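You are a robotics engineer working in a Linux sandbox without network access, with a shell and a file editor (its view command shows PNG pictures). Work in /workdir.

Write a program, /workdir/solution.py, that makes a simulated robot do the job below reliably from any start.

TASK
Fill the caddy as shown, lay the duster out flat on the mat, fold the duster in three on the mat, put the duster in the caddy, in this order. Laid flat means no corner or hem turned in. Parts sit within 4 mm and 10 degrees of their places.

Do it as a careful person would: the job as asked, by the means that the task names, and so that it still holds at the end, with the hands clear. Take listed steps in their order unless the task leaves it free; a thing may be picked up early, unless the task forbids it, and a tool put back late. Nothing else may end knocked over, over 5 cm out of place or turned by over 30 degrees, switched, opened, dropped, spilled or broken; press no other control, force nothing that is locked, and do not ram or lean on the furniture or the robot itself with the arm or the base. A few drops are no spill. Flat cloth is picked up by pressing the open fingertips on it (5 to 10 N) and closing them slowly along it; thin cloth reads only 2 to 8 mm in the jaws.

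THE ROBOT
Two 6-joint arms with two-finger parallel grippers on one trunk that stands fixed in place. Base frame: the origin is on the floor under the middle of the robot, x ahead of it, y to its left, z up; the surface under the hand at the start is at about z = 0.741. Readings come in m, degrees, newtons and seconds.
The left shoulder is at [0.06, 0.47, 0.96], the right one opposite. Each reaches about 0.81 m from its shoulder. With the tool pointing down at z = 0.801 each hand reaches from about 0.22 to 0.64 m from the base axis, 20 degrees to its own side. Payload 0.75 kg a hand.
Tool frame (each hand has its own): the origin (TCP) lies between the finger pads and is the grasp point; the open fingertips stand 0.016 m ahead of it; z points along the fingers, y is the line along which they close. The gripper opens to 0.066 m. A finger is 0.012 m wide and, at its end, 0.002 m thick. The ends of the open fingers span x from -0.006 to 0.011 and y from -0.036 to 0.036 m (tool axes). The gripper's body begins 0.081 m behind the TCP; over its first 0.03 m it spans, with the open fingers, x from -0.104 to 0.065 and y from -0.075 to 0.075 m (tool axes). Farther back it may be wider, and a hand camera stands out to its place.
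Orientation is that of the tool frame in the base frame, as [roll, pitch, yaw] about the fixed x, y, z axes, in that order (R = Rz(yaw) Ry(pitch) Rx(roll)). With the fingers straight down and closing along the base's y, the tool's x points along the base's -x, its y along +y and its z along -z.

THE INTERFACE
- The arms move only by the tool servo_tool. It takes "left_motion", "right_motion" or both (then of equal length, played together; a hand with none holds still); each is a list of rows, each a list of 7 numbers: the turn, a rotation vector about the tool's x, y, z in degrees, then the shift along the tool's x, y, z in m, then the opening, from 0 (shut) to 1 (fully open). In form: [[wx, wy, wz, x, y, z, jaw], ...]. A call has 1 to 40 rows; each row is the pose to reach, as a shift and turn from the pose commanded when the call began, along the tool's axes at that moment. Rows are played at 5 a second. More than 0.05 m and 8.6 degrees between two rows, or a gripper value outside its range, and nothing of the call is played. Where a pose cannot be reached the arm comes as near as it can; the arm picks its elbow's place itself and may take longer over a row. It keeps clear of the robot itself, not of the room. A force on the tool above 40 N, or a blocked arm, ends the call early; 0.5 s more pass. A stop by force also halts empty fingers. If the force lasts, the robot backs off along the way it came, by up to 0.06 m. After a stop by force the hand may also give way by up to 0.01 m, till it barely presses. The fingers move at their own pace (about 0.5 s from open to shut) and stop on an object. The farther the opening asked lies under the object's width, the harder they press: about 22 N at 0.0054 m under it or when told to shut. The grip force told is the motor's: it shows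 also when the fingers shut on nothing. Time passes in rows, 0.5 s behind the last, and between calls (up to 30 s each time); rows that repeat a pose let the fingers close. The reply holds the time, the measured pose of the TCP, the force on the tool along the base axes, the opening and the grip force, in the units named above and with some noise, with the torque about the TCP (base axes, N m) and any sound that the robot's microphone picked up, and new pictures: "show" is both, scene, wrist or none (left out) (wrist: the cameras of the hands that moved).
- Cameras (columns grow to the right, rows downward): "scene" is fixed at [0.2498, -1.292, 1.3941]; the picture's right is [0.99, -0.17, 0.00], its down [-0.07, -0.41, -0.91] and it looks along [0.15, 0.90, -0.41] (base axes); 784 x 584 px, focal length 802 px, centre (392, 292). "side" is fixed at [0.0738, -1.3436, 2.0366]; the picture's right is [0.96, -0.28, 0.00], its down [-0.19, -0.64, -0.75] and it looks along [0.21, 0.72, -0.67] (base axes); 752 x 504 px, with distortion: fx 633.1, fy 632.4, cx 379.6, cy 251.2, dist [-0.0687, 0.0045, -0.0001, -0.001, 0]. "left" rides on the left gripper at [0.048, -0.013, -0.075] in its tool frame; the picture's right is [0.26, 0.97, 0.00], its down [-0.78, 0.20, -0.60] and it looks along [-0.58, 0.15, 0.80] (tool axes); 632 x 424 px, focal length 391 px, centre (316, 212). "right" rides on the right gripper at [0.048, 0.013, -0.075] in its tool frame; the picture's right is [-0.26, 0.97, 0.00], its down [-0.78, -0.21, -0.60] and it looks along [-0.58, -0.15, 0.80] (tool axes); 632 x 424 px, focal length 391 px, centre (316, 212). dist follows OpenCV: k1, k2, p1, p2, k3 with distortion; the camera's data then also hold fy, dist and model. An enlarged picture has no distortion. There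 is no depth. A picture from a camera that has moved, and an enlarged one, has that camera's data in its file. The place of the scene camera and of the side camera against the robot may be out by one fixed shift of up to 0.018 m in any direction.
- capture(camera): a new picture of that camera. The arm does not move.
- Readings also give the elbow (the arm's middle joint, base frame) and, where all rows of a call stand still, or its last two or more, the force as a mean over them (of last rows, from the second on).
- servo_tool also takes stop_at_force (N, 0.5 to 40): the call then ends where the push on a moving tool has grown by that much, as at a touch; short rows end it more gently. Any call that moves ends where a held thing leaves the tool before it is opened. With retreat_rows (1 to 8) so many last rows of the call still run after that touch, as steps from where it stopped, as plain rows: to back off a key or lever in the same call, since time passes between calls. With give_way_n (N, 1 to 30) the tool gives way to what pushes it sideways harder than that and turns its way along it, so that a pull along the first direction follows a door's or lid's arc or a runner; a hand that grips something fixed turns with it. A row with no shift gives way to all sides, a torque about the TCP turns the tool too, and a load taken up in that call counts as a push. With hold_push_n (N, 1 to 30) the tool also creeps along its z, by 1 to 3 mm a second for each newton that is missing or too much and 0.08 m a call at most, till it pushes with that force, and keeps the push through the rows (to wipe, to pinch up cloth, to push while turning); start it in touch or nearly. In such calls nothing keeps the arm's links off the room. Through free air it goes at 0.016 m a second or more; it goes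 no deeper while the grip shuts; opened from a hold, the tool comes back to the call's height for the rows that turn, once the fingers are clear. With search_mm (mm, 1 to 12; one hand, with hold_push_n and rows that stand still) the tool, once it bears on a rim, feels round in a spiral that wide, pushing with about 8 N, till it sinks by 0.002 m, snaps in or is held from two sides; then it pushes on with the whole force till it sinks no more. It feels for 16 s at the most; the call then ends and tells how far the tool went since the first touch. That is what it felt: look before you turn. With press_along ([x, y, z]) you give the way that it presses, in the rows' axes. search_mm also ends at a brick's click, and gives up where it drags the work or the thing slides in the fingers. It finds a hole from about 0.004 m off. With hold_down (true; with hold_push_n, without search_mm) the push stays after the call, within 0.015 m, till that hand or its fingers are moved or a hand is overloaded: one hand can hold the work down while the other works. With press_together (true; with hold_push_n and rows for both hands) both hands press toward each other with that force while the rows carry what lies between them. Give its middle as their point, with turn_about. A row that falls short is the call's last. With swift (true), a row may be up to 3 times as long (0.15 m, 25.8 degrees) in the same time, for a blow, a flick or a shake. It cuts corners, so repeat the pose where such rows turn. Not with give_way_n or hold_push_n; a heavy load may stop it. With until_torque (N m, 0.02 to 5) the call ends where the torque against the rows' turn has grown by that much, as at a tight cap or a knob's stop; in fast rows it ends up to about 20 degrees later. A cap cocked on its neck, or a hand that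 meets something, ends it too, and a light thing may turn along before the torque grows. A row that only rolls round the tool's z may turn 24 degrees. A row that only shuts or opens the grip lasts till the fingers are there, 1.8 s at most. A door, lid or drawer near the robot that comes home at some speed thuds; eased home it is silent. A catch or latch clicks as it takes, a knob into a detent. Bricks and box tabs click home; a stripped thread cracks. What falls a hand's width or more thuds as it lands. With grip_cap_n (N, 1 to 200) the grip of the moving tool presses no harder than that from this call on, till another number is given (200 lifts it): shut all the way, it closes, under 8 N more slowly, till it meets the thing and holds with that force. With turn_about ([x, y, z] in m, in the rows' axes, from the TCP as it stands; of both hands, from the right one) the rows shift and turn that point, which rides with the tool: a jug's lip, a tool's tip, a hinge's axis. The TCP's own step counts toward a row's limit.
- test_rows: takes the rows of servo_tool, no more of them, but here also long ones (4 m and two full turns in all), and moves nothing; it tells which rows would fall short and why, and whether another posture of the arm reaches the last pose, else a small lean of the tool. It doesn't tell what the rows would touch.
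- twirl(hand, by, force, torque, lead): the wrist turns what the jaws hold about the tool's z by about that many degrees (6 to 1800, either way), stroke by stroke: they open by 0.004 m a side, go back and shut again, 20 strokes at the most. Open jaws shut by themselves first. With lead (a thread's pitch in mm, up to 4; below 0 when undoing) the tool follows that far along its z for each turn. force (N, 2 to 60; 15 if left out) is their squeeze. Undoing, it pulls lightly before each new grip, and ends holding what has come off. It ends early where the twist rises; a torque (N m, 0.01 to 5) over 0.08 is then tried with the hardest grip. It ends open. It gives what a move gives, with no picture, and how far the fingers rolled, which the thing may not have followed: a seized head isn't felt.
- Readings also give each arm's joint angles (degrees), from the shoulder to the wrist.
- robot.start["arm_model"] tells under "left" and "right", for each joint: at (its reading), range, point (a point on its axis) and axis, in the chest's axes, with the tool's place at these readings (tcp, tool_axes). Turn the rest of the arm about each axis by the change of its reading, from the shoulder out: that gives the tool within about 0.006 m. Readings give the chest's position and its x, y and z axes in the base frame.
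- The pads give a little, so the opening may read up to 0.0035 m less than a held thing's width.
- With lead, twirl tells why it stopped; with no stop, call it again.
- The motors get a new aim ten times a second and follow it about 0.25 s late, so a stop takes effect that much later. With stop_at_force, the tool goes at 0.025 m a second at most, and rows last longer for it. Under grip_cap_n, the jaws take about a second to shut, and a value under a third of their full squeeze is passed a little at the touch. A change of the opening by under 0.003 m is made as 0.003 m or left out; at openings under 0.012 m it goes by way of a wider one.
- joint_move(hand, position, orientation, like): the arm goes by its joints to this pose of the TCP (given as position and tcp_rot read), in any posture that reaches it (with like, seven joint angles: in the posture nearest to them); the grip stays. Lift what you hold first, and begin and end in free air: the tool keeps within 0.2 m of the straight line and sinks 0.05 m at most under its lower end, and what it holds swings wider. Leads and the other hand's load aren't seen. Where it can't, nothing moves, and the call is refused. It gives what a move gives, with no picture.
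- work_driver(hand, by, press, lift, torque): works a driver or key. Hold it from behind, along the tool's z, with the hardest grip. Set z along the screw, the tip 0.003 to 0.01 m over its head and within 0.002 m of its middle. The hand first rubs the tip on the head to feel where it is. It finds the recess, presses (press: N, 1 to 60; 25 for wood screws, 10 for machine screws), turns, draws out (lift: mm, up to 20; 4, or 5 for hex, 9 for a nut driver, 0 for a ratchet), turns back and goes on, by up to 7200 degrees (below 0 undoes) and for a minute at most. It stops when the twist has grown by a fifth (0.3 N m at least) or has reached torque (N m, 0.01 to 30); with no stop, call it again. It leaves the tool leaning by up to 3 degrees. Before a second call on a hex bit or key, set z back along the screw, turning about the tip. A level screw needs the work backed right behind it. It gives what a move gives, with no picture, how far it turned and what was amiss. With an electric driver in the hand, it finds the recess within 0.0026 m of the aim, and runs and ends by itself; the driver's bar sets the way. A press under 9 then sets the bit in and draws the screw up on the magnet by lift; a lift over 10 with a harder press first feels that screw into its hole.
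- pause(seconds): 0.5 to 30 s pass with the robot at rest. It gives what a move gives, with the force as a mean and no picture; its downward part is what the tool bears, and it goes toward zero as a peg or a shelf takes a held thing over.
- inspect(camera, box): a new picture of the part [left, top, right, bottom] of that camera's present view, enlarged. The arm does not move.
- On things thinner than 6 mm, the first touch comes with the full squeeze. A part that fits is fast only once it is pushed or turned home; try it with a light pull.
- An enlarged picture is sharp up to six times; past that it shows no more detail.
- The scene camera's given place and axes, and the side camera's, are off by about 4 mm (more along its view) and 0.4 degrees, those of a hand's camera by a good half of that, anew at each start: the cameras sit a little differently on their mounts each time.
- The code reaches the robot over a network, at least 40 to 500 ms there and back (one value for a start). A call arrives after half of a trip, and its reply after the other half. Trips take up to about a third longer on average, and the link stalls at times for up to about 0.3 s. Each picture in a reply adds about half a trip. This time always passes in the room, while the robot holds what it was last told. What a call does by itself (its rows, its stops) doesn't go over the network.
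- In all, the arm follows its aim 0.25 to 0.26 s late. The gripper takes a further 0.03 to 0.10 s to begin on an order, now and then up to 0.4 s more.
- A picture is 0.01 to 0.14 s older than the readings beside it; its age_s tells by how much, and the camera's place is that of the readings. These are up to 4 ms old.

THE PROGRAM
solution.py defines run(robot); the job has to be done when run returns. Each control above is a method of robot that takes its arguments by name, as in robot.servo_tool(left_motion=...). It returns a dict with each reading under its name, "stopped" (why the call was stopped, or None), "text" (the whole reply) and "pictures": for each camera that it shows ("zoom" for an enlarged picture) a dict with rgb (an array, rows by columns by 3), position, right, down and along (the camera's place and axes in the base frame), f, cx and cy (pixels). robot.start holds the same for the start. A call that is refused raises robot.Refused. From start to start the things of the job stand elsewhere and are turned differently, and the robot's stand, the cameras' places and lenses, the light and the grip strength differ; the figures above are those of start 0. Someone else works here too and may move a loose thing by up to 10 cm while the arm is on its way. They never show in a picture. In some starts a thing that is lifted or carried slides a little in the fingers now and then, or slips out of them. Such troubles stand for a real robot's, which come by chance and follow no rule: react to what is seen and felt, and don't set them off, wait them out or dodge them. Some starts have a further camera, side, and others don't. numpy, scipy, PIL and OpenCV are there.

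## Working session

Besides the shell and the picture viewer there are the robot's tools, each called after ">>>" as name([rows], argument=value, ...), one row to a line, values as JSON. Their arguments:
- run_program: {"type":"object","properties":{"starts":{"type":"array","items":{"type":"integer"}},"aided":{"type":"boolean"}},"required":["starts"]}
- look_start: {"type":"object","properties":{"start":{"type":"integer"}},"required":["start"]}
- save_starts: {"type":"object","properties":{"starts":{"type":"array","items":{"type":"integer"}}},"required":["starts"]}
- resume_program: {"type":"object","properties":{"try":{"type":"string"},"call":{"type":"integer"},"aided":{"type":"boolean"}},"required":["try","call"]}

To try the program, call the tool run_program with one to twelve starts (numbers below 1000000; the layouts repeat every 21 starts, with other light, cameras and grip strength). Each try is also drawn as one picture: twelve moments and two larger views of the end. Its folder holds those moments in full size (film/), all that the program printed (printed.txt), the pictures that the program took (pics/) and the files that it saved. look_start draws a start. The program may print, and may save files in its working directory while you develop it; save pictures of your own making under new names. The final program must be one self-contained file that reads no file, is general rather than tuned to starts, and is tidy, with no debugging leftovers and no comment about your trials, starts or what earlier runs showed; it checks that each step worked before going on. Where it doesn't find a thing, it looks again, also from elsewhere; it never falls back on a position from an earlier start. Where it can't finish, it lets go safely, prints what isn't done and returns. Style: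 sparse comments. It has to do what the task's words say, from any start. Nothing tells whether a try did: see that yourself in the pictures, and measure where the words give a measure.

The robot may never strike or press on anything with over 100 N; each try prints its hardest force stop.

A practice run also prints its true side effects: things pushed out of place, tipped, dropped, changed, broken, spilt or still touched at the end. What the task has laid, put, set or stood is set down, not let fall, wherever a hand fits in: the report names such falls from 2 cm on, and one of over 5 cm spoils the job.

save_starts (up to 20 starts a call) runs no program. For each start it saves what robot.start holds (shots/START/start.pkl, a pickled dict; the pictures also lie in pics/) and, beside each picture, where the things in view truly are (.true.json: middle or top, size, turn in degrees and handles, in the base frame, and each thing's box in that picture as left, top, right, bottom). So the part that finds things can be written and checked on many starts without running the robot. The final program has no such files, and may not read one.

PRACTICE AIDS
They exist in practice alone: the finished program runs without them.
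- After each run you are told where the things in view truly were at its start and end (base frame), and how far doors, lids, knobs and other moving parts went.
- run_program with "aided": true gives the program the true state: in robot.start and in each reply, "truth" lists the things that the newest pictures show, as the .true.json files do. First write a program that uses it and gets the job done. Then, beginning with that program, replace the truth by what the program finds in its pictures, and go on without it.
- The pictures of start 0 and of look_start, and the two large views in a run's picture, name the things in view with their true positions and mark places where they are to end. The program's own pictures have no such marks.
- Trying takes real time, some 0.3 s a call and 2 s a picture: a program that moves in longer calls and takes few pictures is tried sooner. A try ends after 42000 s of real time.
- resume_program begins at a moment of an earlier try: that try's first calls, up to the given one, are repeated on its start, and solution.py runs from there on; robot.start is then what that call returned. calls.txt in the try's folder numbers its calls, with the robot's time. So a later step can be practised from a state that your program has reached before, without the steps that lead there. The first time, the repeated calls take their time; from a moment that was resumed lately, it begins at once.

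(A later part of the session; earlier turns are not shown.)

```bash
cd /workdir && cat src/d_parts.py && cat exp/parts1.py exp/harness.py exp/e12.py
```

```text
PAD = np.array([0.0035, 0.0, 0.006])
GRIP = 0.032
SOCKET_DEPTH = 0.016
LIKELY = 0.22


class Mishap(Failed):
    """A step went wrong, and is worth another try."""


def park(arm):
    return at([0.27, 0.36 * arm.side], 0.96), tool(0), 1.0


def go(rig, arm, *stops, **options):
    """Move one hand, and the other out of its way."""
    other = rig.arms[arm is rig.left]
    path = arm.path(*stops, **options)
    if min(room(row, other.aim) for row in path) < 0.05:
        rig.move(other, park(other))
    rig.play({arm: path})


def viewpoint(arm, centre, half, z, beside):
    """The pose from which a hand sees a whole patch past its fingers, as near and as steeply as can be."""
    centre = np.asarray(centre, float)[:2]
    points = grid((0, 0), (1, 1), 0.5, 0).reshape(-1, 3) * at(half, 0) + at(centre, z)
    lens, margins = arm.lens
    home = bearing(arm.shoulder[:2] - centre)
    options = []
    for way, back, height in product((home, 180 + wrap(home - 180) / 2, 180), np.arange(0.05, 0.4, 0.05), np.arange(0.26, 0.5, 0.05)):
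        eye = at(centre + back * heading(way), z + height)
        tilt = np.degrees(np.arctan2(back, height))
        for facing, lean in product(way + 180 - arm.side * np.arange(-10, 31, 10), tilt - np.arange(15, 46, 6)):
            p, R = eye_pose(arm, eye, facing, lean)
            if 0.25 < arm.stretch(p, R) < 0.555 and p[0] > 0.2 and beside(p):
                local = (points - eye) @ R @ arm.eye[1] @ turn(arm.mount[:3])
                pixels = local[:, :2] / local[:, 2:] * lens.f + lens.centre
                margin = (values(margins, pixels) - np.abs(pixels - pixels.clip(0, margins.shape[::-1])).sum(1)).min()
                options.append((min(margin, 10) - 0.15 * tilt - 10 * height, (p, R, 1.0)))
    if not options:
        raise Mishap(f"the {arm.name} hand cannot look there")
    say('view', arm.name, round(max(o[0] for o in options), 1))  #D
    return max(options, key=lambda option: option[0])[1]


def gaze(rig, patches, z=MAT_TOP):
    """Look at {arm: (centre, half)}; two hands keep to their sides, and one with nothing to see stands back."""
    middle = np.mean([centre[1] for centre, _ in patches.values()])
    poses = {arm: park(arm) for arm in rig.arms}
    for arm, patch in patches.items():
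        poses[arm] = viewpoint(arm, *patch, z, lambda p: len(patches) == 1 or (p[1] - middle) * arm.side > 0.14)
    paths = {arm: arm.path(pose, speed=0.22, rest=1) for arm, pose in poses.items()}
    for arm, other in (rig.arms, rig.arms[::-1]):
        if len(paths) == 2 and min(room(row, other.aim) for row in paths[arm]) < 0.02:
            rig.play({other: paths.pop(other)})
    rig.play(paths)
    return [Sight(rig.look(arm.name)) for arm in patches]


class Hold:
    """How a hand holds an upright part: the lean of the tool, and the part's foot and yaw from it."""

    def __init__(self, arm, part, lean, twist):
        self.arm, self.part, self.lean, self.twist = arm, part, lean, twist
        self.width = 2 * part.half[0 if twist % 180 else 1]
        self.offset = tool(0, lean) @ PAD - GRIP * UP

    def pose(self, foot, facing, tilt=(0, 0)):
        """The tool's pose; the part's top may lean by `tilt` degrees along and across the facing."""
        axes = turn(np.radians(facing) * UP) @ turn(np.radians([-tilt[1], tilt[0], 0]))
        return np.asarray(foot)[:3] - axes @ self.offset, axes @ tool(0, self.lean)

    def frame(self):
        p, R = self.arm.pose
        return p, R @ tool(0, self.lean).T

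    def place(self):
        p, axes = self.frame()
        return np.r_[p + axes @ self.offset, bearing(axes[:, 0]) + self.twist]

    def jaw(self, spare):
        return min(1.0, (self.width + 2 * spare) / OPENING)

    def check(self):
        if abs(self.arm.gap - self.width) > 0.005:
            raise Mishap(f"the {self.part.name} is not in the hand")


class Kit:
    """Brings the parts to their sockets: the left hand stands each on the mat, the right takes it from there."""

    def __init__(self, rig, mat, seen):
        self.rig, self.mat = rig, mat
        self.relay = np.array([max(mat[0] - MAT_HALF[0] + 0.04, 0.33), 0.0])
        self.places, self.seated, self.caddy = {}, [], None
        for arm in rig.arms:
            clear = np.uint8(Sight(seen[arm][0]).free)
            arm.lens = seen[arm][0], cv2.distanceTransform(clear, cv2.DIST_L2, 3) - cv2.distanceTransform(1 - clear, cv2.DIST_L2, 3)
        sights = [Sight(view) for view in seen[rig.left]]
        for part in PARTS:
            self.note(part, sights, mat[:2] + [-0.04, 0.25], (0.22, 0.36))
        self.note_caddy([Sight(view) for view in seen[rig.right]], mat[:2] + [0, -0.37], (0.12, 0.15))

    def floor(self, xy):
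        return MAT_TOP if (np.abs((xy[:2] - self.mat[:2]) @ planar(self.mat[2])) < MAT_HALF).all() else BENCH

    def note(self, part, sights, centre, half):
        fit, place = part.find(sights, centre, half, self.floor(centre))
        if fit > LIKELY:
            place[2] = self.floor(place)
            fit, self.places[part] = refine(part.scorer(sights), place, [(0.002, 0.0003, 0 if part.round else 1.5, 0.5)])
        else:
            self.places.pop(part, None)
        say('note', part.name, round(fit, 2), self.places.get(part), true_error(part, self.places.get(part), self.mat))  #D
        return part in self.places

    def note_caddy(self, sights, centre, half):
        fit, place = find_caddy(sights, centre, half)
        self.caddy = place if fit > 0.6 else None
        say('caddy', round(fit, 2), place)  #D
        return self.caddy is not None

    def socket(self, part):
        return placed(at(part.socket, 0), self.caddy)

    def seek(self, part):
        left, right = self.rig.arms
        for arm, dx, dy in ((left, -0.10, 0.38), (left, -0.08, 0.15), (right, -0.08, -0.08), (left, 0.04, 0.3)):
            centre = self.mat[:2] + [dx, dy]
            if self.note(part, gaze(self.rig, {arm: (centre, (0.12, 0.14))}), centre, (0.17, 0.2)):
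                return
        raise Failed(f"the {part.name} was not found")

    def clearance(self, hold, place, facing):
        """The space between the opened fingers and the other parts."""
        spaces = [0.02]
        for other, spot in self.places.items():
            if other is not hold.part:
                along, across = np.abs((spot - place)[:2] @ planar(facing))
                rise = max(other.height - GRIP + 0.011, 0)
                span = hold.jaw(0.007) * OPENING / 2 + 0.003 + 0.42 * rise
                spaces.append(np.hypot(max(along - 0.008 - 0.22 * rise, 0), max(across - span, 0)) - other.half.max())
        return min(spaces)

    def plan(self, arm, part, goal, goal_facing):
        """The best hold and facing with which to take the part to the goal."""
        place, options = self.places[part], []
        radial = arm.facing(place)
        if part.round:
            ways = [(radial + swing, 0) for swing in range(-90, 91, 15)]
        else:
            ways = [(place[3] - twist, twist) for twist in ((0, 90, 180, 270) if arm is self.rig.left else (90, 270))]
        for facing, twist in ways:
            reach = lambda foot: [foot[:3] + (GRIP + rise) * UP for rise in (-0.03, 0.07)]
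            leans = [arm.lean_for(reach(place), facing), arm.lean_for(reach(goal), goal_facing)]
            if None not in leans:
                hold = Hold(arm, part, max(leans), twist)
                cost = abs(wrap(facing - radial)) / 90 + hold.lean / 20 - 150 * min(self.clearance(hold, place, facing), 0.012)
                options.append((cost, hold, facing))
        return min(options, key=lambda option: option[0])[1:] if options else None

    def take(self, arm, part, goal, goal_facing):
        rig, above = self.rig, part.height - GRIP + 0.022
        plan = self.plan(arm, part, goal, goal_facing)
        if plan is None:
            raise Failed(f"the {part.name} is out of reach")
        hold, facing = plan
        place = self.places[part]
        back = 0.025 + 0.0018 * hold.lean
        go(rig, arm, hold.pose(at(place[:2] - back * heading(facing), place[2] + 0.085), facing) + (1.0,), rest=1)
        for close in (False, True, True, True):
            if not self.note(part, [Sight(rig.look(arm.name))], place[:2], (0.03, 0.03)):
                raise Mishap(f"the {part.name} is not where it was")
            moved, place = norm((self.places[part] - place)[:2]), self.places[part]
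            if not part.round:
                facing += wrap(place[3] - hold.twist - facing, 180)
            if close and moved < 0.004:
                break
            rig.move(arm, hold.pose(place[:3] + above * UP, facing) + (1.0,), speed=0.1)
            rig.settle(arm, within=0.002, tries=1)
        p, R = hold.pose(place, facing)
        rig.move(arm, (p + above * UP, R, hold.jaw(0.007)), (p, R), speed=0.07)
        rig.settle(arm, within=0.0012)
        show(arm, 'grasp')  #D
        rig.play({arm: arm.path((None, None, hold.jaw(0.001)), (None, None, 0.0), rows=2)}, touch=True)
        show(arm, 'shut')  #D
        hold.check()
        origin, axes = hold.frame()
        hold.offset[[0, 2]] = (axes.T @ (place[:3] - origin))[[0, 2]]
        say('offset', hold.lean, round(facing), hold.offset * 1e3)  #D
        if arm is rig.right: rig.look(arm.name)  #D
        del self.places[part]
        return hold, facing

    def carry(self, hold, *stops, speed=0.15):
        arm = hold.arm
        go(self.rig, arm, *(hold.pose(foot, facing) for foot, facing in stops), speed=speed)
        show(arm, 'carried')  #D
        hold.check()

    def let_go(self, hold, rise=0.075):
        arm = hold.arm
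        self.rig.play({arm: arm.path((None, None, hold.jaw(0.006)), rows=1, rest=2)}, touch=True)
        self.rig.move(arm, (arm.aim[0] + 0.02 * UP,), speed=0.05)
        self.rig.move(arm, (arm.aim[0] + (rise - 0.02) * UP,))

    def hand_over(self, part):
        rig, arm = self.rig, self.rig.left
        goal = at(self.relay, MAT_TOP)
        hold, facing = self.take(arm, part, goal, arm.facing(goal))
        start = hold.place()[:3]
        way = np.linspace(start[:2], goal[:2], 30)
        near = [other.height for other, spot in self.places.items() if np.linalg.norm(way - spot[:2], axis=1).min() < 0.075]
        height = BENCH + 0.015 + max(near + [0.012])
        # The block is left with its length across the right hand's way.
        end = arm.facing(goal) if part.round else arm.facing(goal) + wrap(rig.right.facing(goal) + 90 - hold.twist - arm.facing(goal), 180)
        self.carry(hold, (at(start, height), facing), speed=0.1)
        self.carry(hold, (at(goal, height), end), (goal + 0.008 * UP, end))
        rig.play({arm: arm.path(hold.pose(goal, end), speed=0.03)}, push={arm: 4})
        show(arm, 'down')  #D
        hold.check()
        self.places[part] = np.r_[hold.place()[:2], MAT_TOP, end + hold.twist]
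        self.let_go(hold)

    def seat_of(self, part):
        return np.r_[self.socket(part) - SOCKET_DEPTH * UP, self.caddy[3] + 90]

    def caddy_sight(self, hold):
        sight = Sight(self.rig.look("right"))
        sight.hide(placed(hold.part.solid, hold.place()))
        return sight

    def beside(self, hold, rise=0.022):
        """The place next to the socket from which the held part does not hide it."""
        return placed(at(hold.part.socket + [-0.008 - 0.0007 * hold.lean, 0.022 + hold.part.half[0]], rise), self.caddy), self.caddy[3]

    def aim_at_socket(self, hold):
        """Fit the caddy anew from close by; if it seems to have moved, look for it from higher up first."""
        for least in (0.45, 0.25):
            sight = self.caddy_sight(hold)
            for part in self.seated:
                sight.hide(placed(np.maximum(part.solid, [-1, -1, SOCKET_DEPTH]), self.seat_of(part)))
            fit, place = refine(caddy_scorer([sight]), self.caddy, [(0.008, 0.001, 1.5, 0.5), (0.001, 0.0002, 0.4, 0.1)])
            say('local caddy', round(fit, 2), ((place - self.caddy) * [1e3, 1e3, 1e3, 1]).round(1), true_error(hold.part, hold.place(), self.mat))  #D
            if fit > least:
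                self.caddy = place
                return
            self.carry(hold, self.beside(hold, 0.13))
            fit, place = find_caddy([self.caddy_sight(hold)], self.caddy[:2], (0.1, 0.1))
            say('wide caddy', round(fit, 2), ((place - self.caddy) * [1e3, 1e3, 1e3, 1]).round(1))  #D
            if fit > 0.4:
                self.caddy = place
            self.carry(hold, self.beside(hold, 0.13), self.beside(hold))
        raise Mishap("the caddy is not where it was")

    def insert(self, part):
        rig, arm = self.rig, self.rig.right
        hold, facing = self.take(arm, part, self.socket(part), self.caddy[3])
        beside, end = self.beside(hold)
        self.carry(hold, (at(hold.place(), beside[2]), facing), speed=0.1)
        self.carry(hold, (beside + 0.02 * at(heading(end + 90), 0), end), (beside, end))
        seat(self, hold)  #D
        self.let_go(hold)
        self.seated.append(part)
        rig.move(arm, (arm.aim[0] - 0.025 * at(heading(end), 0),))
        fit, place = refine(part.scorer([Sight(rig.look("right"))], SOCKET_DEPTH), self.seat_of(part), [(0.012, 0.001, 0, 1), (0.001, 0.0003, 0, 1)])
        say('after', round(fit, 2), ((place - self.seat_of(part)) * 1e3).round(1)[:2], true_error(part, self.seat_of(part), self.mat))  #D

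    def fill(self):
        for part in PARTS:
            for attempt in range(5):
                try:
                    if part not in self.places:
                        self.seek(part)
                    if norm(self.places[part][:2] - self.rig.right.shoulder[:2]) > 0.62:
                        self.hand_over(part)
                    self.insert(part)
                    break
                except Mishap as mishap:
                    print(mishap)
                    say('MISHAP', mishap)  #D
                    for arm in self.rig.arms:
                        self.rig.move(arm, (None, None, 1.0), (at(arm.aim[0], max(arm.aim[0][2], 0.9)),))
            else:
                raise Failed(f"the {part.name} is not in the caddy")


TRUE_NAMES={'oil bottle':'small oil bottle','dark stick':'dark filler stick','pale stick':'pale filler stick','cork block':'cork rubbing block','beeswax tin':'beeswax tin'}
def true_error(part,place,mat):
    t=truth(TRUE_NAMES[part.name]); m=[x for x in TAP.start.get('truth',[]) if x['name']=='mat']
    if t is None or place is None or not m: return ''
    return 'TRUE',((place[:2]-t['centre'][:2]-mat[:2]+m[0]['top'][:2])*1e3).round(),'z',round((place[2]-t['foot_top_z'][0])*1e3),t['foot_top_z'][0],'tilt',t['tilt'],'' if part.round else round(wrap(place[3]-t['yaw'],180),1)
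def lead_in(kit,hold,mode,shift):
    rig,arm,part=kit.rig,hold.arm,hold.part; f=kit.caddy[3]; A=turn(np.radians(f)*UP); s0=kit.socket(part); s=s0+A@at(shift,0); bias=np.zeros(3); log=[]
    def pose(o,tilt=(0,0)): return hold.pose(s+A@np.array(o)/1e3-bias,f,tilt)
    def off(): return A.T@(hold.place()[:3]-s)*1e3
    def go(name,*stops,speed=0.04,push=None,trim=None):
        rig.play({arm:arm.path(*[pose(*x) for x in stops],speed=speed,spin=20)},touch=True,push=push and {arm:push})
        e=off()-stops[-1][0]
        if trim: bias[:]+=A@e/1e3
        log.append('%s(%.1f,%.1f,%.1f|%.0f)'%(name,*(e if trim else off()),arm.force[2]))
    out=1 if START%4<2 else 0
    if mode=='P':
        go('a',([4*out,9,17],),trim=1); go('b',([2*out,4,10],),trim=1); go('c',([-0.5,0,4],),speed=0.03)
    else:
        r=part.half*1e3; e=min(0.5*r[0],6); ex=0 if part.round else 3.5
        tilt=(0 if part.round else -8,-np.degrees(np.arcsin(DIP/r[0])))
        go('a',([4*out+ex,e+9,20],tilt),trim=1); go('b',([2*out+ex,e+4,12],tilt),trim=1)
        go('c',([ex,e,5],tilt),([ex,e,-1],tilt),speed=0.02,push=3)
        go('s',([-0.5*ex,-2.5,-1.5],tilt),speed=0.008,push=3)
        go('u',([-0.3*ex,-1.5,-4],),push=2)
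    spot=[-0.5,0] if mode=='P' else [0,0]
    for k in range(6):
        z=off()[2]
        if z<-5: spot=list(off()[:2])
        go('d',(spot+[z-6.5],),speed=0.03)
        if off()[2]>z-1.5: break
    depth=-off()[2]; rig.look('right')
    say('TRY',part.name[:6],hold.lean,mode,np.array(shift)*1e3,'IN' if depth>9 else 'OUT',' '.join(log),true_error(part,hold.place(),kit.mat)[4:])
    return depth>9
DIP=2.5 if START%3 else 1.6
def seat(kit,hold):
    T=[('P',0,0),('T',0,0),('P',1.5,0),('T',2.5,0),('P',0,1.5),('T',0,2.5)] if START%2 else [('T',0,0),('P',0,0),('T',-2.5,0),('P',-1.5,0),('T',0,-2.5),('P',0,-1.5)]
    for k,(mode,x,y) in enumerate(T+[('T',0,0),('P',0,0),('T',1.5,0),('T',-1.5,0)]):
        kit.aim_at_socket(hold)
        if lead_in(kit,hold,mode,(x/1e3,y/1e3)) and k>=len(T)-1: return
        if k<len(T)+3:
            kit.carry(hold,(at(hold.place(),CADDY_TOP+0.028),kit.caddy[3]),speed=0.06); b=kit.beside(hold); kit.carry(hold,(b[0]+[0,0.01,0.006],b[1]),b)
def parts_main(robot):
    rig=Rig(robot); mat,seen=survey_bench(rig); kit=Kit(rig,mat,seen); dump((rig,kit),'survey'); kit.fill()
    gaze(rig,{rig.right:(kit.caddy[:2]+[0,0.06],(0.15,0.05))},0.78)
import re, pickle, time, os, sys, traceback
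np.set_printoptions(precision=4, suppress=True, linewidth=170)
class Tap:
    def __init__(s, robot):
        s._r=robot; s.start=robot.start; s.Refused=robot.Refused; s.log=[]; s.t0=time.time(); s.last=robot.start; s.truth=robot.start.get('truth',[]); s.time=robot.start.get('time',0)
        s.log.append(('start',{},s.strip(robot.start)))
    def strip(s,r):
        e={k:v for k,v in r.items() if k!='pictures'}
        e['pictures']={c:{a:b for a,b in p.items() if a!='rgb'} for c,p in r.get('pictures',{}).items()}; e['wall']=time.time()-s.t0
        return e
    def __getattr__(s,name):
        f=getattr(s._r,name)
        def call(**kw):
            r=f(**kw); s.log.append((name,kw,s.strip(r))); s.truth=r.get('truth',s.truth)
            if 'time' in r: s.last=r; s.time=r['time']
            if r.get('stopped'): say('STOPPED',r['stopped'][:150])
            return r
        return call
    @property
    def n(s): return len(s.log)-1
TAP=None
START=int((os.getcwd().split('start')[-1] or '0').split('_')[0]) if 'start' in os.getcwd() else 0
def truth(name,key=None):
    for t in TAP.truth:
        if t['name']==name and (key is None or key in t): return t
def say(*a):
    with open('notes.txt','a') as f: print(f'[{TAP.n} t={TAP.time:.0f}]',re.sub(r'\s+',' ',re.sub(r'np\.(float|int)(64|32)|array','',' '.join(map(str,a)))).replace('( ','(').replace('[ ','['),file=f)
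def show(arm,t=''):
    p,R=arm.pose; a,A=arm.aim
    say(t,arm.name,'p',p,'err',((p-a)*1e3).round(1),np.degrees(turn_of(R@A.T)).round(1),'F',arm.force.round(1),'gap',arm.gap,arm.squeeze)
def dump(obj,name):
    import io
    class P(pickle.Pickler):
        def persistent_id(s,o):
            if o is TAP: return 'robot'
            if isinstance(o,type) and o.__module__==__name__: return 'cls:'+o.__name__
            return None
        def reducer_override(s,o):
            if type(o).__module__==__name__ and not isinstance(o,type) and hasattr(o,'__dict__') and not callable(o):
                return (object.__new__,(type(o),),o.__dict__)
            return NotImplemented
    with open(f'ck_{name}_{TAP.n}.pkl','wb') as f: P(f).dump(obj)
    say('checkpoint',name)
def load(path):
    class U(pickle.Unpickler):
        def persistent_load(s,pid): return TAP if pid=='robot' else globals()[pid[4:]]
    return U(open(path,'rb')).load()
def run(robot):
    global TAP
    TAP=Tap(robot)
    try: main(TAP)
    except Exception: say('CRASH',traceback.format_exc()[-900:]); print('crash')
    finally:
        say('end'); pickle.dump(TAP.log,open('log.pkl','wb'))
def duster(t=''):
    d=truth('duster')
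    if d: say(t,'duster',d['own_corners'],d['lies_open'],d['top_z'])
ZOOM=[None]
def snap(rig,t=''):
    rig.look('side' if 'side' in rig.fixed else 'scene',ZOOM[0]); duster(t)
def set_zoom(rig,mat):
    n='side' if 'side' in rig.fixed else 'scene'; v=rig.view(n,rig.robot.start['pictures'][n])
    uv=v.project([at(mat[:2]+[sx*0.22,sy],z) for sx in(-1,1) for sy in(-0.5,0.2) for z in(0.74,1.0)])
    lo,hi=np.maximum(uv.min(0),0),np.minimum(uv.max(0),np.array(v.rgb.shape[1::-1])-1); ZOOM[0]=np.r_[lo,hi]
def main(robot):
    B=dict(h1=0.0,h2=0.008,over=0.0,end=0.005,force=3,inset=0.025,w=0.06,snap=1)
    V={19:{},0:dict(over=0.012,w=0.066),1:dict(h1=-0.01,over=0.012,w=0.05),10:dict(h2=0.0,over=0.006,force=0,inset=0.015),13:dict(over=0.02,h2=0.015,inset=0.04),16:dict(h1=0.01,w=0.04)}.get(START)
    if V is None: return parts_main(robot)
    V=dict(B,**V); rig=Rig(robot); mat,seen=survey_bench(rig); kit=Kit(rig,mat,seen); D=Duster(rig,kit); dump((rig,kit),'survey'); L,R=rig.arms; set_zoom(rig,mat)
    say('gauge',mat[:2]-truth('mat')['top'][:2])
    D.fetch(D.see(mat[:2]+[0.08,0.3],(0.16,0.15),[L]))
    o=D.see(D.middle+[0.01,0.05],(0.17,0.19))
    for k in range(2):
        D.spread(o); o=D.see(D.middle,(0.16,0.165))
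        if o.area>0.93*SIDE**2: break
    D.fold(o,V); o=D.see(np.array([0.49,D.middle[1]]),(0.08,0.165)); snap(rig,'folded')
    tray=D.stow(o,V); Outline(gaze(rig,{R:(tray,(0.17,0.08))}),tray,(0.2,0.12)); duster('end')
```

```bash
cd /workdir && cat src/e_cloth.py && cat src/c_sight.py
```

```text
SIDE = 0.28
CLOTH = MAT_TOP + 0.002
SCOOP, BITE = 0.036, 0.027
INSET = BITE / np.sqrt(2)


class Outline:
    """The duster as it shows from above."""

    def __init__(self, sights, centre, half, z=CLOTH + 0.002, materials=("duster", "tan")):
        step = 0.001
        points = grid(centre, half, step, z)
        share = sum(sight.view.sample(sight.share(*materials) * sight.free, points) for sight in sights)
        free = sum(sight.view.sample(sight.free, points) for sight in sights)
        mask = ndimage.binary_fill_holes(largest(tidy(share > 0.4 * np.maximum(free, 1), 5, 3)))
        self.area = mask.sum() * step ** 2
        if self.area < 0.001:
            raise Mishap("the duster is not where it was")
        contour = max(cv2.findContours(np.uint8(mask), cv2.RETR_EXTERNAL, cv2.CHAIN_APPROX_NONE)[0], key=len)[:, 0]
        rim = ndimage.gaussian_filter1d(points[contour[:, 1], contour[:, 0], :2], 1.0, axis=0, mode="wrap")
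        way = np.r_[0, np.cumsum(np.linalg.norm(np.diff(rim, axis=0), axis=1))]
        self.rim = np.stack([np.interp(np.arange(0, way[-1], step), way, rim[:, k]) for k in (0, 1)], 1)
        free[[0, -1]] = free[:, [0, -1]] = 0
        self.true = values(ndimage.minimum_filter(free, 7), (self.rim - points[0, 0, :2])[:, ::-1] / step) > 0.5
        self.centre = points[mask][:, :2].mean(0)

    def corners(self, arm=30, widest=128):
        """The sharp tips of the outline, each with the way in along its middle."""
        before, after = (unit(np.roll(self.rim, k, 0) - self.rim) for k in (arm, -arm))
        convex = np.sign(cv2.contourArea(np.float32(self.rim), True)) * (after[:, 0] * before[:, 1] - after[:, 1] * before[:, 0]) > 0
        angle = np.where(convex, np.degrees(np.arccos(np.clip((before * after).sum(1), -1, 1))), 180)
        tips = (angle == ndimage.minimum_filter1d(angle, 41, mode="wrap")) & (angle < widest)
        tips &= ndimage.minimum_filter1d(self.true, 21, mode="wrap")
        return [(self.rim[i], unit(before[i] + after[i])) for i in np.flatnonzero(tips)]

    def corner(self, way):
        """The tip that lies farthest that way."""
        corners = [corner for corner in self.corners() if corner[1] @ unit(way) < -0.3]
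        if not corners:
            raise Mishap("no corner of the duster shows")
        return max(corners, key=lambda corner: corner[0] @ way)

    def box(self):
        """Middle, length, width and the way along the smallest rectangle round it."""
        centre, size, angle = cv2.minAreaRect(np.float32(self.rim))
        return np.array(centre), max(size), min(size), heading(angle + 90 * (size[1] > size[0]))


def with_tips_at(tip, R, jaw=None):
    return tip + 0.0053 * abs(R[2, 0]) * UP - R @ TIP, R, jaw


def tips_of(arm):
    p, R = arm.aim
    return p + R @ TIP - 0.0053 * abs(R[2, 0]) * UP


def posture(R):
    """The tool's facing, and its lean as a vector."""
    tilt = np.cross(-UP, R[:, 2])
    lean = np.arcsin(min(1, norm(tilt)))
    return bearing(-(turn(-unit(tilt) * lean) @ R)[:2, 0]), np.degrees(lean) * unit(R[:2, 2])


def leaning(facing, lean):
    return tool(facing, norm(lean), bearing(lean))


def level_tool(arm, spots, facing):
    """The tool with both fingertips level, leaning no more than it must to reach the spots."""
    lean = arm.lean_for([at(spot, z) for spot in spots for z in (CLOTH, CLOTH + 0.04)], facing)
    if lean is None:
        raise Mishap(f"the duster is out of the {arm.name} hand's reach")
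    return tool(facing, lean)


def best_facing(arm, spot, wanted):
    """The facing next to the wanted one, either way round, with which the hand gets at the spot."""
    radial = arm.facing(spot)
    wanted = radial + wrap(wanted - radial, 180)
    options = []
    for facing in np.linspace(wanted, radial, 7):
        lean = arm.lean_for([at(spot, CLOTH), at(spot, CLOTH + 0.04)], facing)
        if lean is not None:
            options.append((lean + 0.3 * abs(facing - wanted), facing))
    return min(options, default=(0, radial))[1]


class Duster:
    """Spreads the duster on the mat, folds it and lays it in the caddy."""

    def __init__(self, rig, kit):
        self.rig, self.kit, self.mat = rig, kit, kit.mat
        self.near = self.mat[0] - MAT_HALF[0] + 0.02
        self.middle = np.array([self.near + SIDE / 2, max(0.0, self.mat[1] - 0.065)])

    def see(self, centre, half, arms=None):
        """The outline about this place, each hand looking at its side of it."""
        arms = arms or self.rig.arms
        shift = np.array([0, half[1] / 3 * (len(arms) - 1)])
        outline = Outline(gaze(self.rig, {arm: (centre + arm.side * shift, half - shift) for arm in arms}), centre, (0.32, 0.32))
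        say('see', round(outline.area / SIDE ** 2, 3), outline.true.mean().round(2), np.array(outline.box()[1:3]), [c[0].round(3) for c in outline.corners()]); duster()  #D
        return outline

    def press(self, poses, force):
        """Bring the fingertips down on the cloth; returns the pushes that give this force."""
        rig = self.rig
        rig.play({arm: arm.path((p + 0.035 * UP, R, jaw), (p + 0.015 * UP,), speed=0.1) for arm, (p, R, jaw) in poses.items()})
        rig.settle(*poses, within=0.002, tries=2)
        push = dict.fromkeys(poses, force)
        for _ in range(3):
            rig.play({arm: arm.path((pose[0],), speed=0.05) for arm, pose in poses.items()}, push=push)
            lack = {arm: force + 4 - arm.force[2] for arm in poses}
            if max(map(abs, lack.values())) < 3:
                break
            push = {arm: push[arm] + np.clip(lack[arm], -8, 8) for arm in poses}
        return push

    def pinch(self, poses, force=10):
        """Press, shut and lift a little; returns the hands that came up empty."""
        rig, push = self.rig, self.press(poses, force)
        rig.play({arm: [arm.aim + (jaw,) for jaw in (arm.jaw / 2 + 0.12, 0.24, 0.0, 0.0)] for arm in poses}, push=push)
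        for _ in range(2):
            if rig.stopped or not all(arm.squeeze > 2 and arm.gap < 0.009 for arm in poses):
                rig.play({arm: [arm.aim + (0.0,)] for arm in poses}, push=push)
        for _ in range(2):
            if rig.play({arm: arm.path((pose[0] + 0.012 * UP, None, 0.0), speed=0.03) for arm, pose in poses.items()}, touch=True):
                break
        say('pinch', [(arm.gap, arm.squeeze) for arm in poses])  #D
        return [arm for arm in poses if arm.gap < 0.0006]

    def take_corners(self, corners):
        """Each hand looks at its corner from close by and scoops it up along the diagonal."""
        rig, corners = self.rig, dict(corners)

        def scoop(arm, bite, width):
            tip, inward = corners[arm]
            spot = tip + (bite - width / 2) * inward
            R = level_tool(arm, [spot], best_facing(arm, spot, bearing(inward) + 90))
            return with_tips_at(at(spot, CLOTH - 0.001), R, width / OPENING)

        for bite, width in ((BITE, SCOOP), (BITE + 0.005, SCOOP), (BITE + 0.012, SCOOP)):
            poses = {arm: scoop(arm, bite, width) for arm in corners}
            rig.play({arm: arm.path((p + 0.08 * UP - 0.02 * R[:, 2], R, 1.0), rest=1) for arm, (p, R, _) in poses.items()})
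            for arm, (tip, inward) in corners.items():
                outline = Outline([Sight(rig.look(arm.name))], tip, (0.09, 0.09))
                found = [corner for corner in outline.corners(20) if norm(corner[0] - tip) < 0.03 and corner[1] @ inward > 0.6]
                say('corner', tip, round(bearing(inward)), [((c[0] - tip).round(3), round(bearing(c[1]))) for c in found])  #D
                if not found:
                    raise Mishap("the duster's corner is not where it was")
                tip, way = max(found, key=lambda corner: -corner[0] @ inward)
                corners[arm] = tip, unit(inward + way)
            empty = self.pinch({arm: scoop(arm, bite, width) for arm in corners})
            corners = {arm: corners[arm] for arm in empty}
            if not corners:
                return
            self.lift(empty, 0.02)
        raise Mishap("the duster's corner could not be picked up")

    def carry(self, ways, facings=None, step=0.022, level=False):
        """Lead the fingertips through these points, leaning outward where the reach calls for it."""
        ways = {arm: np.array([tips_of(arm)] + list(way)) for arm, way in ways.items()}
        legs = np.max([np.linalg.norm(np.diff(way, axis=0), axis=1) for way in ways.values()], 0)
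        marks = np.r_[0, np.cumsum(np.maximum(np.ceil(legs / step), 1))]
        rows = np.arange(1, marks[-1] + 1)
        paths = {}
        for arm, way in ways.items():
            tips = np.stack([np.interp(rows, marks, way[:, k]) for k in range(3)], 1)
            facing, lean = posture(arm.aim[1])
            faces = facing + wrap((facings or {}).get(arm, facing) - facing) * rows / rows[-1]
            last = posture(level_tool(arm, tips[-1:], faces[-1]))[1] if level else lean
            leans = lean + np.outer(rows / rows[-1], last - lean)
            outward = np.array([heading(arm.facing(tip)) for tip in tips])
            extra = np.array([self.extra_lean(arm, *row) for row in zip(tips, faces, leans, outward)])
            extra = (extra - 4.0 * np.abs(rows[:, None] - rows)).max(1)
            paths[arm] = [with_tips_at(tip, leaning(*row), arm.jaw) for tip, *row in zip(tips, faces, leans + extra[:, None] * outward)]
        self.rig.play(paths)
        say('carried', [(arm.gap, arm.force.round(0)) for arm in ways])  #D
        if self.rig.stopped or min(arm.gap for arm in ways) < 0.0005:
            raise Mishap("the duster slipped")

    @staticmethod
    def extra_lean(arm, tip, facing, lean, outward):
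        for extra in range(80):
            total = lean + extra * outward
            R = leaning(facing, total)
            if arm.stretch(tip - R @ TIP, R) <= EASY_REACH + (FULL_REACH - EASY_REACH) * min(norm(total) / 38, 1) ** 2:
                return extra
        raise Mishap(f"the {arm.name} hand cannot take the duster that far")

    def lift(self, arms, rise):
        self.rig.play({arm: arm.path((arm.aim[0] + rise * UP - 0.04 * at(arm.aim[1][:2, 2], 0),), speed=0.12) for arm in arms})

    def put(self, slides, z=CLOTH, width=0.025, force=5):
        """Set the pinches down, and wipe them out as the fingers open."""
        spots = {arm: with_tips_at(at(tips_of(arm), z), arm.aim[1])[0] for arm in slides}
        push = dict.fromkeys(slides, force)
        self.rig.play({arm: arm.path((spot,), speed=0.06) for arm, spot in spots.items()}, push=push)
        self.rig.play({arm: [(spots[arm] + k / 6 * at(slide, 0), arm.aim[1], min(k / 3, 1) * width / OPENING) for k in range(1, 7)]
                       for arm, slide in slides.items()}, push=push)
        self.lift(slides, 0.06)

    def fetch(self, outline):
        """Draw the duster over to where both hands reach its near corners."""
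        arm = self.rig.left
        self.take_corners({arm: outline.corner([-1, -1])})
        start, goal = tips_of(arm), at([self.near + 0.09, self.middle[1] - 0.08], CLOTH + 0.012)
        self.carry({arm: [at([start[0] + 0.015, start[1] + 0.35 * (goal[1] - start[1])], goal[2]), goal]}, {arm: -55}, step=0.03, level=True)
        self.put({arm: 0.025 * heading(-125)})

    def hands(self, x, z, slack=0.002):
        return {arm: at([x, self.middle[1] + arm.side * (SIDE / 2 - INSET - slack)], z) for arm in self.rig.arms}

    def lead(self, *stops, **options):
        """Both hands, a duster's width apart, go through these pairs of x and z."""
        stops = [self.hands(*stop) for stop in stops]
        self.carry({arm: [stop[arm] for stop in stops] for arm in self.rig.arms}, **options)

    def square_on(self):
        return {arm: posture(arm.aim[1])[0] + wrap(45 * arm.side - posture(arm.aim[1])[0], 180) for arm in self.rig.arms}

    def take_near_corners(self, outline):
        self.take_corners({arm: outline.corner([-1, arm.side]) for arm in self.rig.arms})

    def spread(self, outline):
        """Let the duster hang from its near corners, then lay it down toward the robot."""
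        self.take_near_corners(outline)
        start, far, end = np.mean([tips_of(arm)[0] for arm in self.rig.arms]), min(self.near + 0.35, 0.69), self.near + INSET + 0.005
        self.lead((0.6 * start + 0.4 * far, 0.93), (far, CLOTH + 0.29), facings=self.square_on(), step=0.03)
        self.lead((far - 0.04, CLOTH + 0.245), (end + 0.08, CLOTH + 0.03), (end, CLOTH + 0.012), step=0.025, level=True)
        self.put({arm: 0.025 * unit([-1, arm.side]) for arm in self.rig.arms})

    def fold(self, outline, V):
        """Pleat the duster: the far third stays, the middle one is laid out over it, the near one back over that."""
        third, low = SIDE / 3, CLOTH + 0.015
        self.take_near_corners(outline)
        start = 0.275
        crease = start - INSET + 2 * third + 0.004
        top = 2 * third - INSET
        self.lead((start, low), facings=self.square_on(), step=0.015)
        self.lead((start + 0.35 * top, CLOTH + 0.5 * top), (crease - 0.01, CLOTH + top + V['h1']), (crease + 0.03, CLOTH + top + V['h1'] - 0.005), step=0.02)
        if V['snap']: snap(self.rig, 'top')  #D
        self.lead((crease + third + V['over'], CLOTH + third - INSET + V['h2']), step=0.015)
        if V['snap']: snap(self.rig, 'out')  #D
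        self.lead((crease + third - 0.03, CLOTH + third - INSET + V['h2'] - 0.003), (crease + INSET + V['end'], CLOTH + 0.02), step=0.012, level=True)
        self.put({arm: 0.025 * unit([-1, arm.side]) for arm in self.rig.arms}, z=CLOTH + 0.002, force=V['force'])

    def stow(self, outline, V):
        """Take the strip by its end, let it hang, and lay it along the tray."""
        rig, arm = self.rig, self.rig.right
        middle, length, _, along = outline.box()
        along = along * np.sign(along[1])
        spot = middle - (length / 2 - V['inset']) * along
        pose = with_tips_at(at(spot, CLOTH + 0.003), level_tool(arm, [spot], bearing(along)), V['w'] / OPENING)
        go(rig, arm, (pose[0] + 0.05 * UP,) + pose[1:])
        if self.pinch({arm: pose}, 12):
            raise Mishap("the folded duster could not be picked up")
        tray, way = placed(at(TRAY, 0), self.kit.caddy)[:2], heading(self.kit.caddy[3])
        self.carry({arm: [at(spot + 0.03 * along, 0.81), at(spot + 0.12 * along, 0.95), at(spot + 0.12 * along, 1.05)]}, step=0.03)
        self.carry({arm: [at(spot + 0.05 * along, 1.12), at(tray + 0.06 * way, 1.12)]}, {arm: bearing(way)}, step=0.025)
        self.carry({arm: [at(tray + 0.10 * way, 1.07), at(tray + 0.135 * way, 1.03)]}, step=0.015)
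        snap(rig, 'above')  #D
        end = -SIDE / 2 + V['inset']
        self.carry({arm: [at(tray + 0.13 * way, 1.0), at(tray + 0.02 * way, 0.895), at(tray + (end + 0.012) * way, 0.785),
                          at(tray + end * way, 0.765)]}, step=0.02, level=True)
        self.put({arm: np.zeros(2)}, z=0.752, width=V['w'], force=4)
        return tray


# Each material from shade to light, with the camera balanced on the mat.
PALETTE = {
    "bench": [(70, 64, 49), (130, 122, 103), (182, 173, 151), (235, 225, 200)],
    "mat": [(30, 42, 32), (60, 80, 65), (80, 105, 85), (115, 137, 119), (160, 178, 160)],
    "grey": [(8, 8, 8), (66, 67, 69), (150, 151, 150), (280, 280, 275)],
    "duster": [(60, 48, 14), (140, 118, 44), (199, 172, 60), (245, 215, 85), (200, 176, 88), (150, 129, 66)],
    "lid": [(26, 50, 37), (50, 84, 66), (67, 119, 93), (105, 160, 132), (94, 132, 114), (42, 68, 56)],
    "amber": [(45, 21, 6), (105, 58, 22), (140, 90, 55)],
    "dark": [(28, 19, 14), (54, 38, 29), (99, 74, 64), (135, 107, 97)],
    "tan": [(70, 51, 30), (124, 94, 60), (186, 148, 101), (290, 250, 178), (223, 190, 130), (160, 129, 80), (105, 80, 44)],
    "caddy": [(50, 31, 18), (115, 79, 50), (198, 143, 98), (260, 190, 133)],
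}
# The corners of a finger in the tool's axes, y from the pad outward.
FINGER = np.array([[x, y, z] for xs, ys, z in (((-3, 10), (-1, 3), 17), ((-8, 15), (-1, 10), -4), ((-22, 24), (-1, 36), -60))
                   for x in xs for y in ys]) / 1000


def tint(rgb):
    r, g, b = np.moveaxis(np.log(np.asarray(rgb, np.float32) + 8), -1, 0)
    return np.stack([r - g, 0.8 * (b - g), 0.3 * g], -1)


@lru_cache(4)
def colour_table(gain):
    """For every colour of a camera, how likely each material is; bright colours clip."""
    levels = np.arange(2, 256, 4)
    colours = tint(np.stack(np.meshgrid(levels, levels, levels, indexing="ij"), -1).reshape(-1, 3) * gain)
    weights = []
    for shades in map(np.array, PALETTE.values()):
        shades = np.vstack([np.geomspace(a, b, 10) for a, b in zip(shades, shades[1:])])
        distance = cKDTree(tint(np.minimum(shades, 254 * np.array(gain)))).query(colours)[0]
        weights.append((1 + (distance / 0.05) ** 2) ** -2.0)
    return dict(zip(PALETTE, np.float32(weights / (np.sum(weights, 0) + 0.01))))


def pick_up(image, pixels):
    pixels = np.clip(pixels, -1e4, 1e4).astype(np.float32)
    return cv2.remap(image, pixels[..., 0], pixels[..., 1], cv2.INTER_LINEAR)


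class Sight:
    """A hand's view, sorted by material."""

    def __init__(self, view):
        self.view = view
        self.image = blurred(view.rgb, 0.7)
        index = np.clip(blurred(view.rgb, 1.0) / view.gain / 4, 0, 63).astype(np.int32)
        self.index = index @ np.array([4096, 64, 1], np.int32)
        self.shade = np.log(self.image + 20)
        self.free = np.zeros(self.index.shape, np.float32)
        self.free[4:-4, 4:-4] = 1
        p, R = view.tool
        for side in (1, -1):
            self.hide(p + (FINGER + [0, view.gap / 2, 0]) * [1, side, 1] @ R.T)

    def hide(self, points):
        pixels = np.clip(self.view.project(points), -5e3, 5e3)
        cv2.fillConvexPoly(self.free, cv2.convexHull(pixels.round().astype(np.int32)), 0)

    def share(self, *materials):
        table = colour_table(tuple(self.view.gain))
        return sum(table[name] for name in materials)[self.index]

    def silhouette(self, points, count=48):
        """Points round the outline of a convex solid, and its outward normals in the picture."""
        pixels = self.view.project(points)
        hull = cv2.convexHull(pixels.astype(np.float32), returnPoints=False)[:, 0]
        hull = np.r_[hull, hull[0]]
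        steps = np.diff(pixels[hull], axis=0)
        way = np.r_[0, np.cumsum(np.linalg.norm(steps, axis=1))]
        t = (np.arange(count) + 0.5) / count * way[-1]
        rim = np.stack([np.interp(t, way, points[hull, k]) for k in range(3)], 1)
        return rim, unit(steps[np.clip(np.searchsorted(way, t) - 1, 0, len(steps) - 1)][:, ::-1] * [1, -1])

    def edges(self, rim, normals, shifts, reach, share=None):
        """For each shift of the rim: how much of it shows as an edge, and how much of it is in view."""
        pixels = self.view.project(rim + shifts[:, None])
        inner, outer = pixels - reach * normals, pixels + reach * normals
        free = pick_up(self.free, inner) * pick_up(self.free, outer)
        step = np.tanh(np.linalg.norm(pick_up(self.shade, inner) - pick_up(self.shade, outer), axis=-1) / 0.45)
        if share is not None:
            inner, outer = pick_up(share, inner - normals), pick_up(share, outer + normals)
            step = 0.5 * (step * (0.3 + 0.7 * inner) + inner - 1.6 * outer)
        return (step * free).mean(1), free.mean(1)


def drum(radius, *heights, centre=(0, 0)):
    return np.array([at(centre + radius * heading(a), z) for z in heights for a in range(0, 360, 10)])


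def slab(half, *heights, centre=(0, 0)):
    return np.array([at(np.add(centre, np.multiply(half, s)), z) for z in heights for s in ((1, 1), (-1, 1), (-1, -1), (1, -1))])


def placed(points, place):
    """Points of a thing at x, y, z with a yaw and, if more follows, a turn about its own axes."""
    axes = turn(np.radians(place[3]) * UP)
    return points @ (axes @ turn(place[4:]) if len(place) > 4 else axes).T + place[:3]


def refine(score, place, passes):
    """Grid search about a place; each pass gives the span and step of the shift, then of the yaw."""
    best = 0.0
    for span, step, swing, tick in passes:
        shifts = grid((0, 0), (span, span), step, 0).reshape(-1, 3)
        yaws = place[3] + np.arange(-swing, swing + tick / 2, tick)
        scores = np.array([score(np.r_[place[:3], yaw, place[4:]], shifts, step) for yaw in yaws])
        k, i = np.unravel_index(scores.argmax(), scores.shape)
        best, place = float(scores[k, i]), np.r_[place[:3] + shifts[i], yaws[k], place[4:]]
    return best, place


def reach_for(sight, place, step):
    return max(1.3, 1.2 * step * sight.view.f[0] / norm(place[:3] - sight.view.c))


class Part:
    """A part of the kit: its size, its looks as convex pieces, and its socket in the caddy."""

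    def __init__(self, name, width, height, socket, pieces, length=None):
        self.name, self.width, self.height = name, width, height
        self.socket, self.pieces = np.array(socket), pieces
        self.round = length is None
        self.half = np.array([length or width, width]) / 2
        self.solid = np.vstack([points for points, _ in pieces])

    def scorer(self, sights, sunk=0.0):
        shares = [[sight.share(*materials) for _, materials in self.pieces] for sight in sights]

        def score(place, shifts, step):
            found = seen = 0
            for sight, maps in zip(sights, shares):
                for (points, _), share in zip(self.pieces, maps):
                    rim, normals = sight.silhouette(placed(np.maximum(points, [-1, -1, sunk]), place))
                    shown, free = sight.edges(rim, normals, shifts, reach_for(sight, place, step), share)
                    found, seen = found + shown, seen + free
            return found / (seen + 0.2 * len(self.pieces))
        return score

    def candidates(self, sights, centre, half, z, count):
        """Places where the part's colours fill its volume."""
        step = 0.003
        points = grid(centre, half, step, z)
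        fill = 1.0
        for solid, materials in self.pieces:
            found, seen = 0, 1
            for sight in sights:
                share = sight.share(*materials) * sight.free
                for height in np.linspace(solid[:, 2].min(), solid[:, 2].max(), 4):
                    found = found + sight.view.sample(share, points + height * UP)
                    seen = seen + sight.view.sample(sight.free, points + height * UP)
            fill = fill * blurred(found / seen, 0.25 * self.width / step) ** (1 / len(self.pieces))
        peaks = (fill == ndimage.maximum_filter(fill, 7)) & (fill > 0.15)
        return [np.r_[p, 0] for p in points[peaks][np.argsort(-fill[peaks])[:count]]]

    def find(self, sights, centre, half, z):
        """The best place for the part within a patch of the bench, and how well it fits there."""
        score = self.scorer(sights)
        turns = (0, 0, 0) if self.round else (90, 10, 2)
        passes = [(0.012, 0.002, turns[0], 10), (0.003, 0.0006, turns[1], 2), (0.0008, 0.0002, turns[2], 0.5)]
        rough = [refine(score, place, passes[:1]) for place in self.candidates(sights, centre, half, z, 8)]
        fits = [refine(score, place, passes[1:]) for _, place in sorted(rough, key=lambda fit: -fit[0])[:3]]
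        return max(fits, key=lambda fit: fit[0], default=(0.0, None))


PLAY = 0.0004
STICK = np.vstack([drum(0.008, 0.0, 0.046), drum(0.0056, 0.05)])
# In the leaflet's order.
PARTS = [
    Part("oil bottle", 0.030, 0.083, (0.118, 0.068),
         [(drum(0.015, 0.0, 0.056), ("amber", "caddy")), (drum(0.010, 0.071, 0.083), ("grey",))]),
    Part("dark stick", 0.016, 0.050, (0.054, 0.068), [(STICK, ("dark",))]),
    Part("pale stick", 0.016, 0.050, (0.004, 0.068), [(STICK, ("tan",))]),
    Part("cork block", 0.024, 0.036, (-0.052, 0.068), [(slab((0.022, 0.012), 0.0, 0.036), ("tan",))], length=0.044),
    Part("beeswax tin", 0.046, 0.034, (-0.120, 0.068), [(drum(0.023, 0.023, 0.034), ("lid",))]),
]
CADDY_HALF = np.array([0.163, 0.102])
CADDY_TOP = BENCH + 0.030
TRAY, TRAY_HALF = np.array([0.0, -0.032]), np.array([0.156, 0.063])


def caddy_rims():
    """Points on the edges of the caddy's top, and the way across each."""
    loops = [slab(CADDY_HALF, 0), slab(TRAY_HALF, 0, centre=TRAY)]
    for part in PARTS:
        loops.append(drum(part.width / 2 + PLAY, 0, centre=part.socket) if part.round else slab(part.half[::-1] + PLAY, 0, centre=part.socket))
    points, across = [], []
    for loop in loops:
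        for a, b in zip(loop, np.roll(loop, -1, 0)):
            count = 1 if len(loop) > 4 else int(np.clip(norm(b - a) / 0.004, 5, 30))
            points += [a + (b - a) * (k + 0.5) / count for k in range(count)]
            across += [np.cross(unit(b - a), UP)] * count
    return np.array(points), np.array(across)


def caddy_scorer(sights):
    points, across = caddy_rims()

    def score(place, shifts, step):
        found = seen = 0
        rim, along = placed(points, place), placed(points + 0.001 * np.cross(across, UP), place)
        for sight in sights:
            normals = unit(sight.view.project(along) - sight.view.project(rim))[:, ::-1] * [1, -1]
            shown, free = sight.edges(rim, normals, shifts, reach_for(sight, place, step))
            found, seen = found + shown, seen + free
        return found / (seen + 0.05)
    return score


def find_caddy(sights, centre, half):
    step = 0.005
    points = grid(centre, np.add(half, 0.25), step, CADDY_TOP)
    votes = sum(sight.view.sample((sight.share("caddy") - 0.4) * sight.free, points) for sight in sights)
    score, fits = caddy_scorer(sights), []
    for _, (x, y, yaw) in sorted(rectangles(votes, points, CADDY_HALF, range(-60, 61, 5)), key=lambda fit: -fit[0])[:3]:
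        fits.append(refine(score, np.r_[x, y, CADDY_TOP, yaw], [(0.03, 0.003, 3, 1.5), (0.004, 0.001, 1.5, 0.5), (0.001, 0.00025, 0.4, 0.1)]))
    return max(fits, key=lambda fit: fit[0])
```

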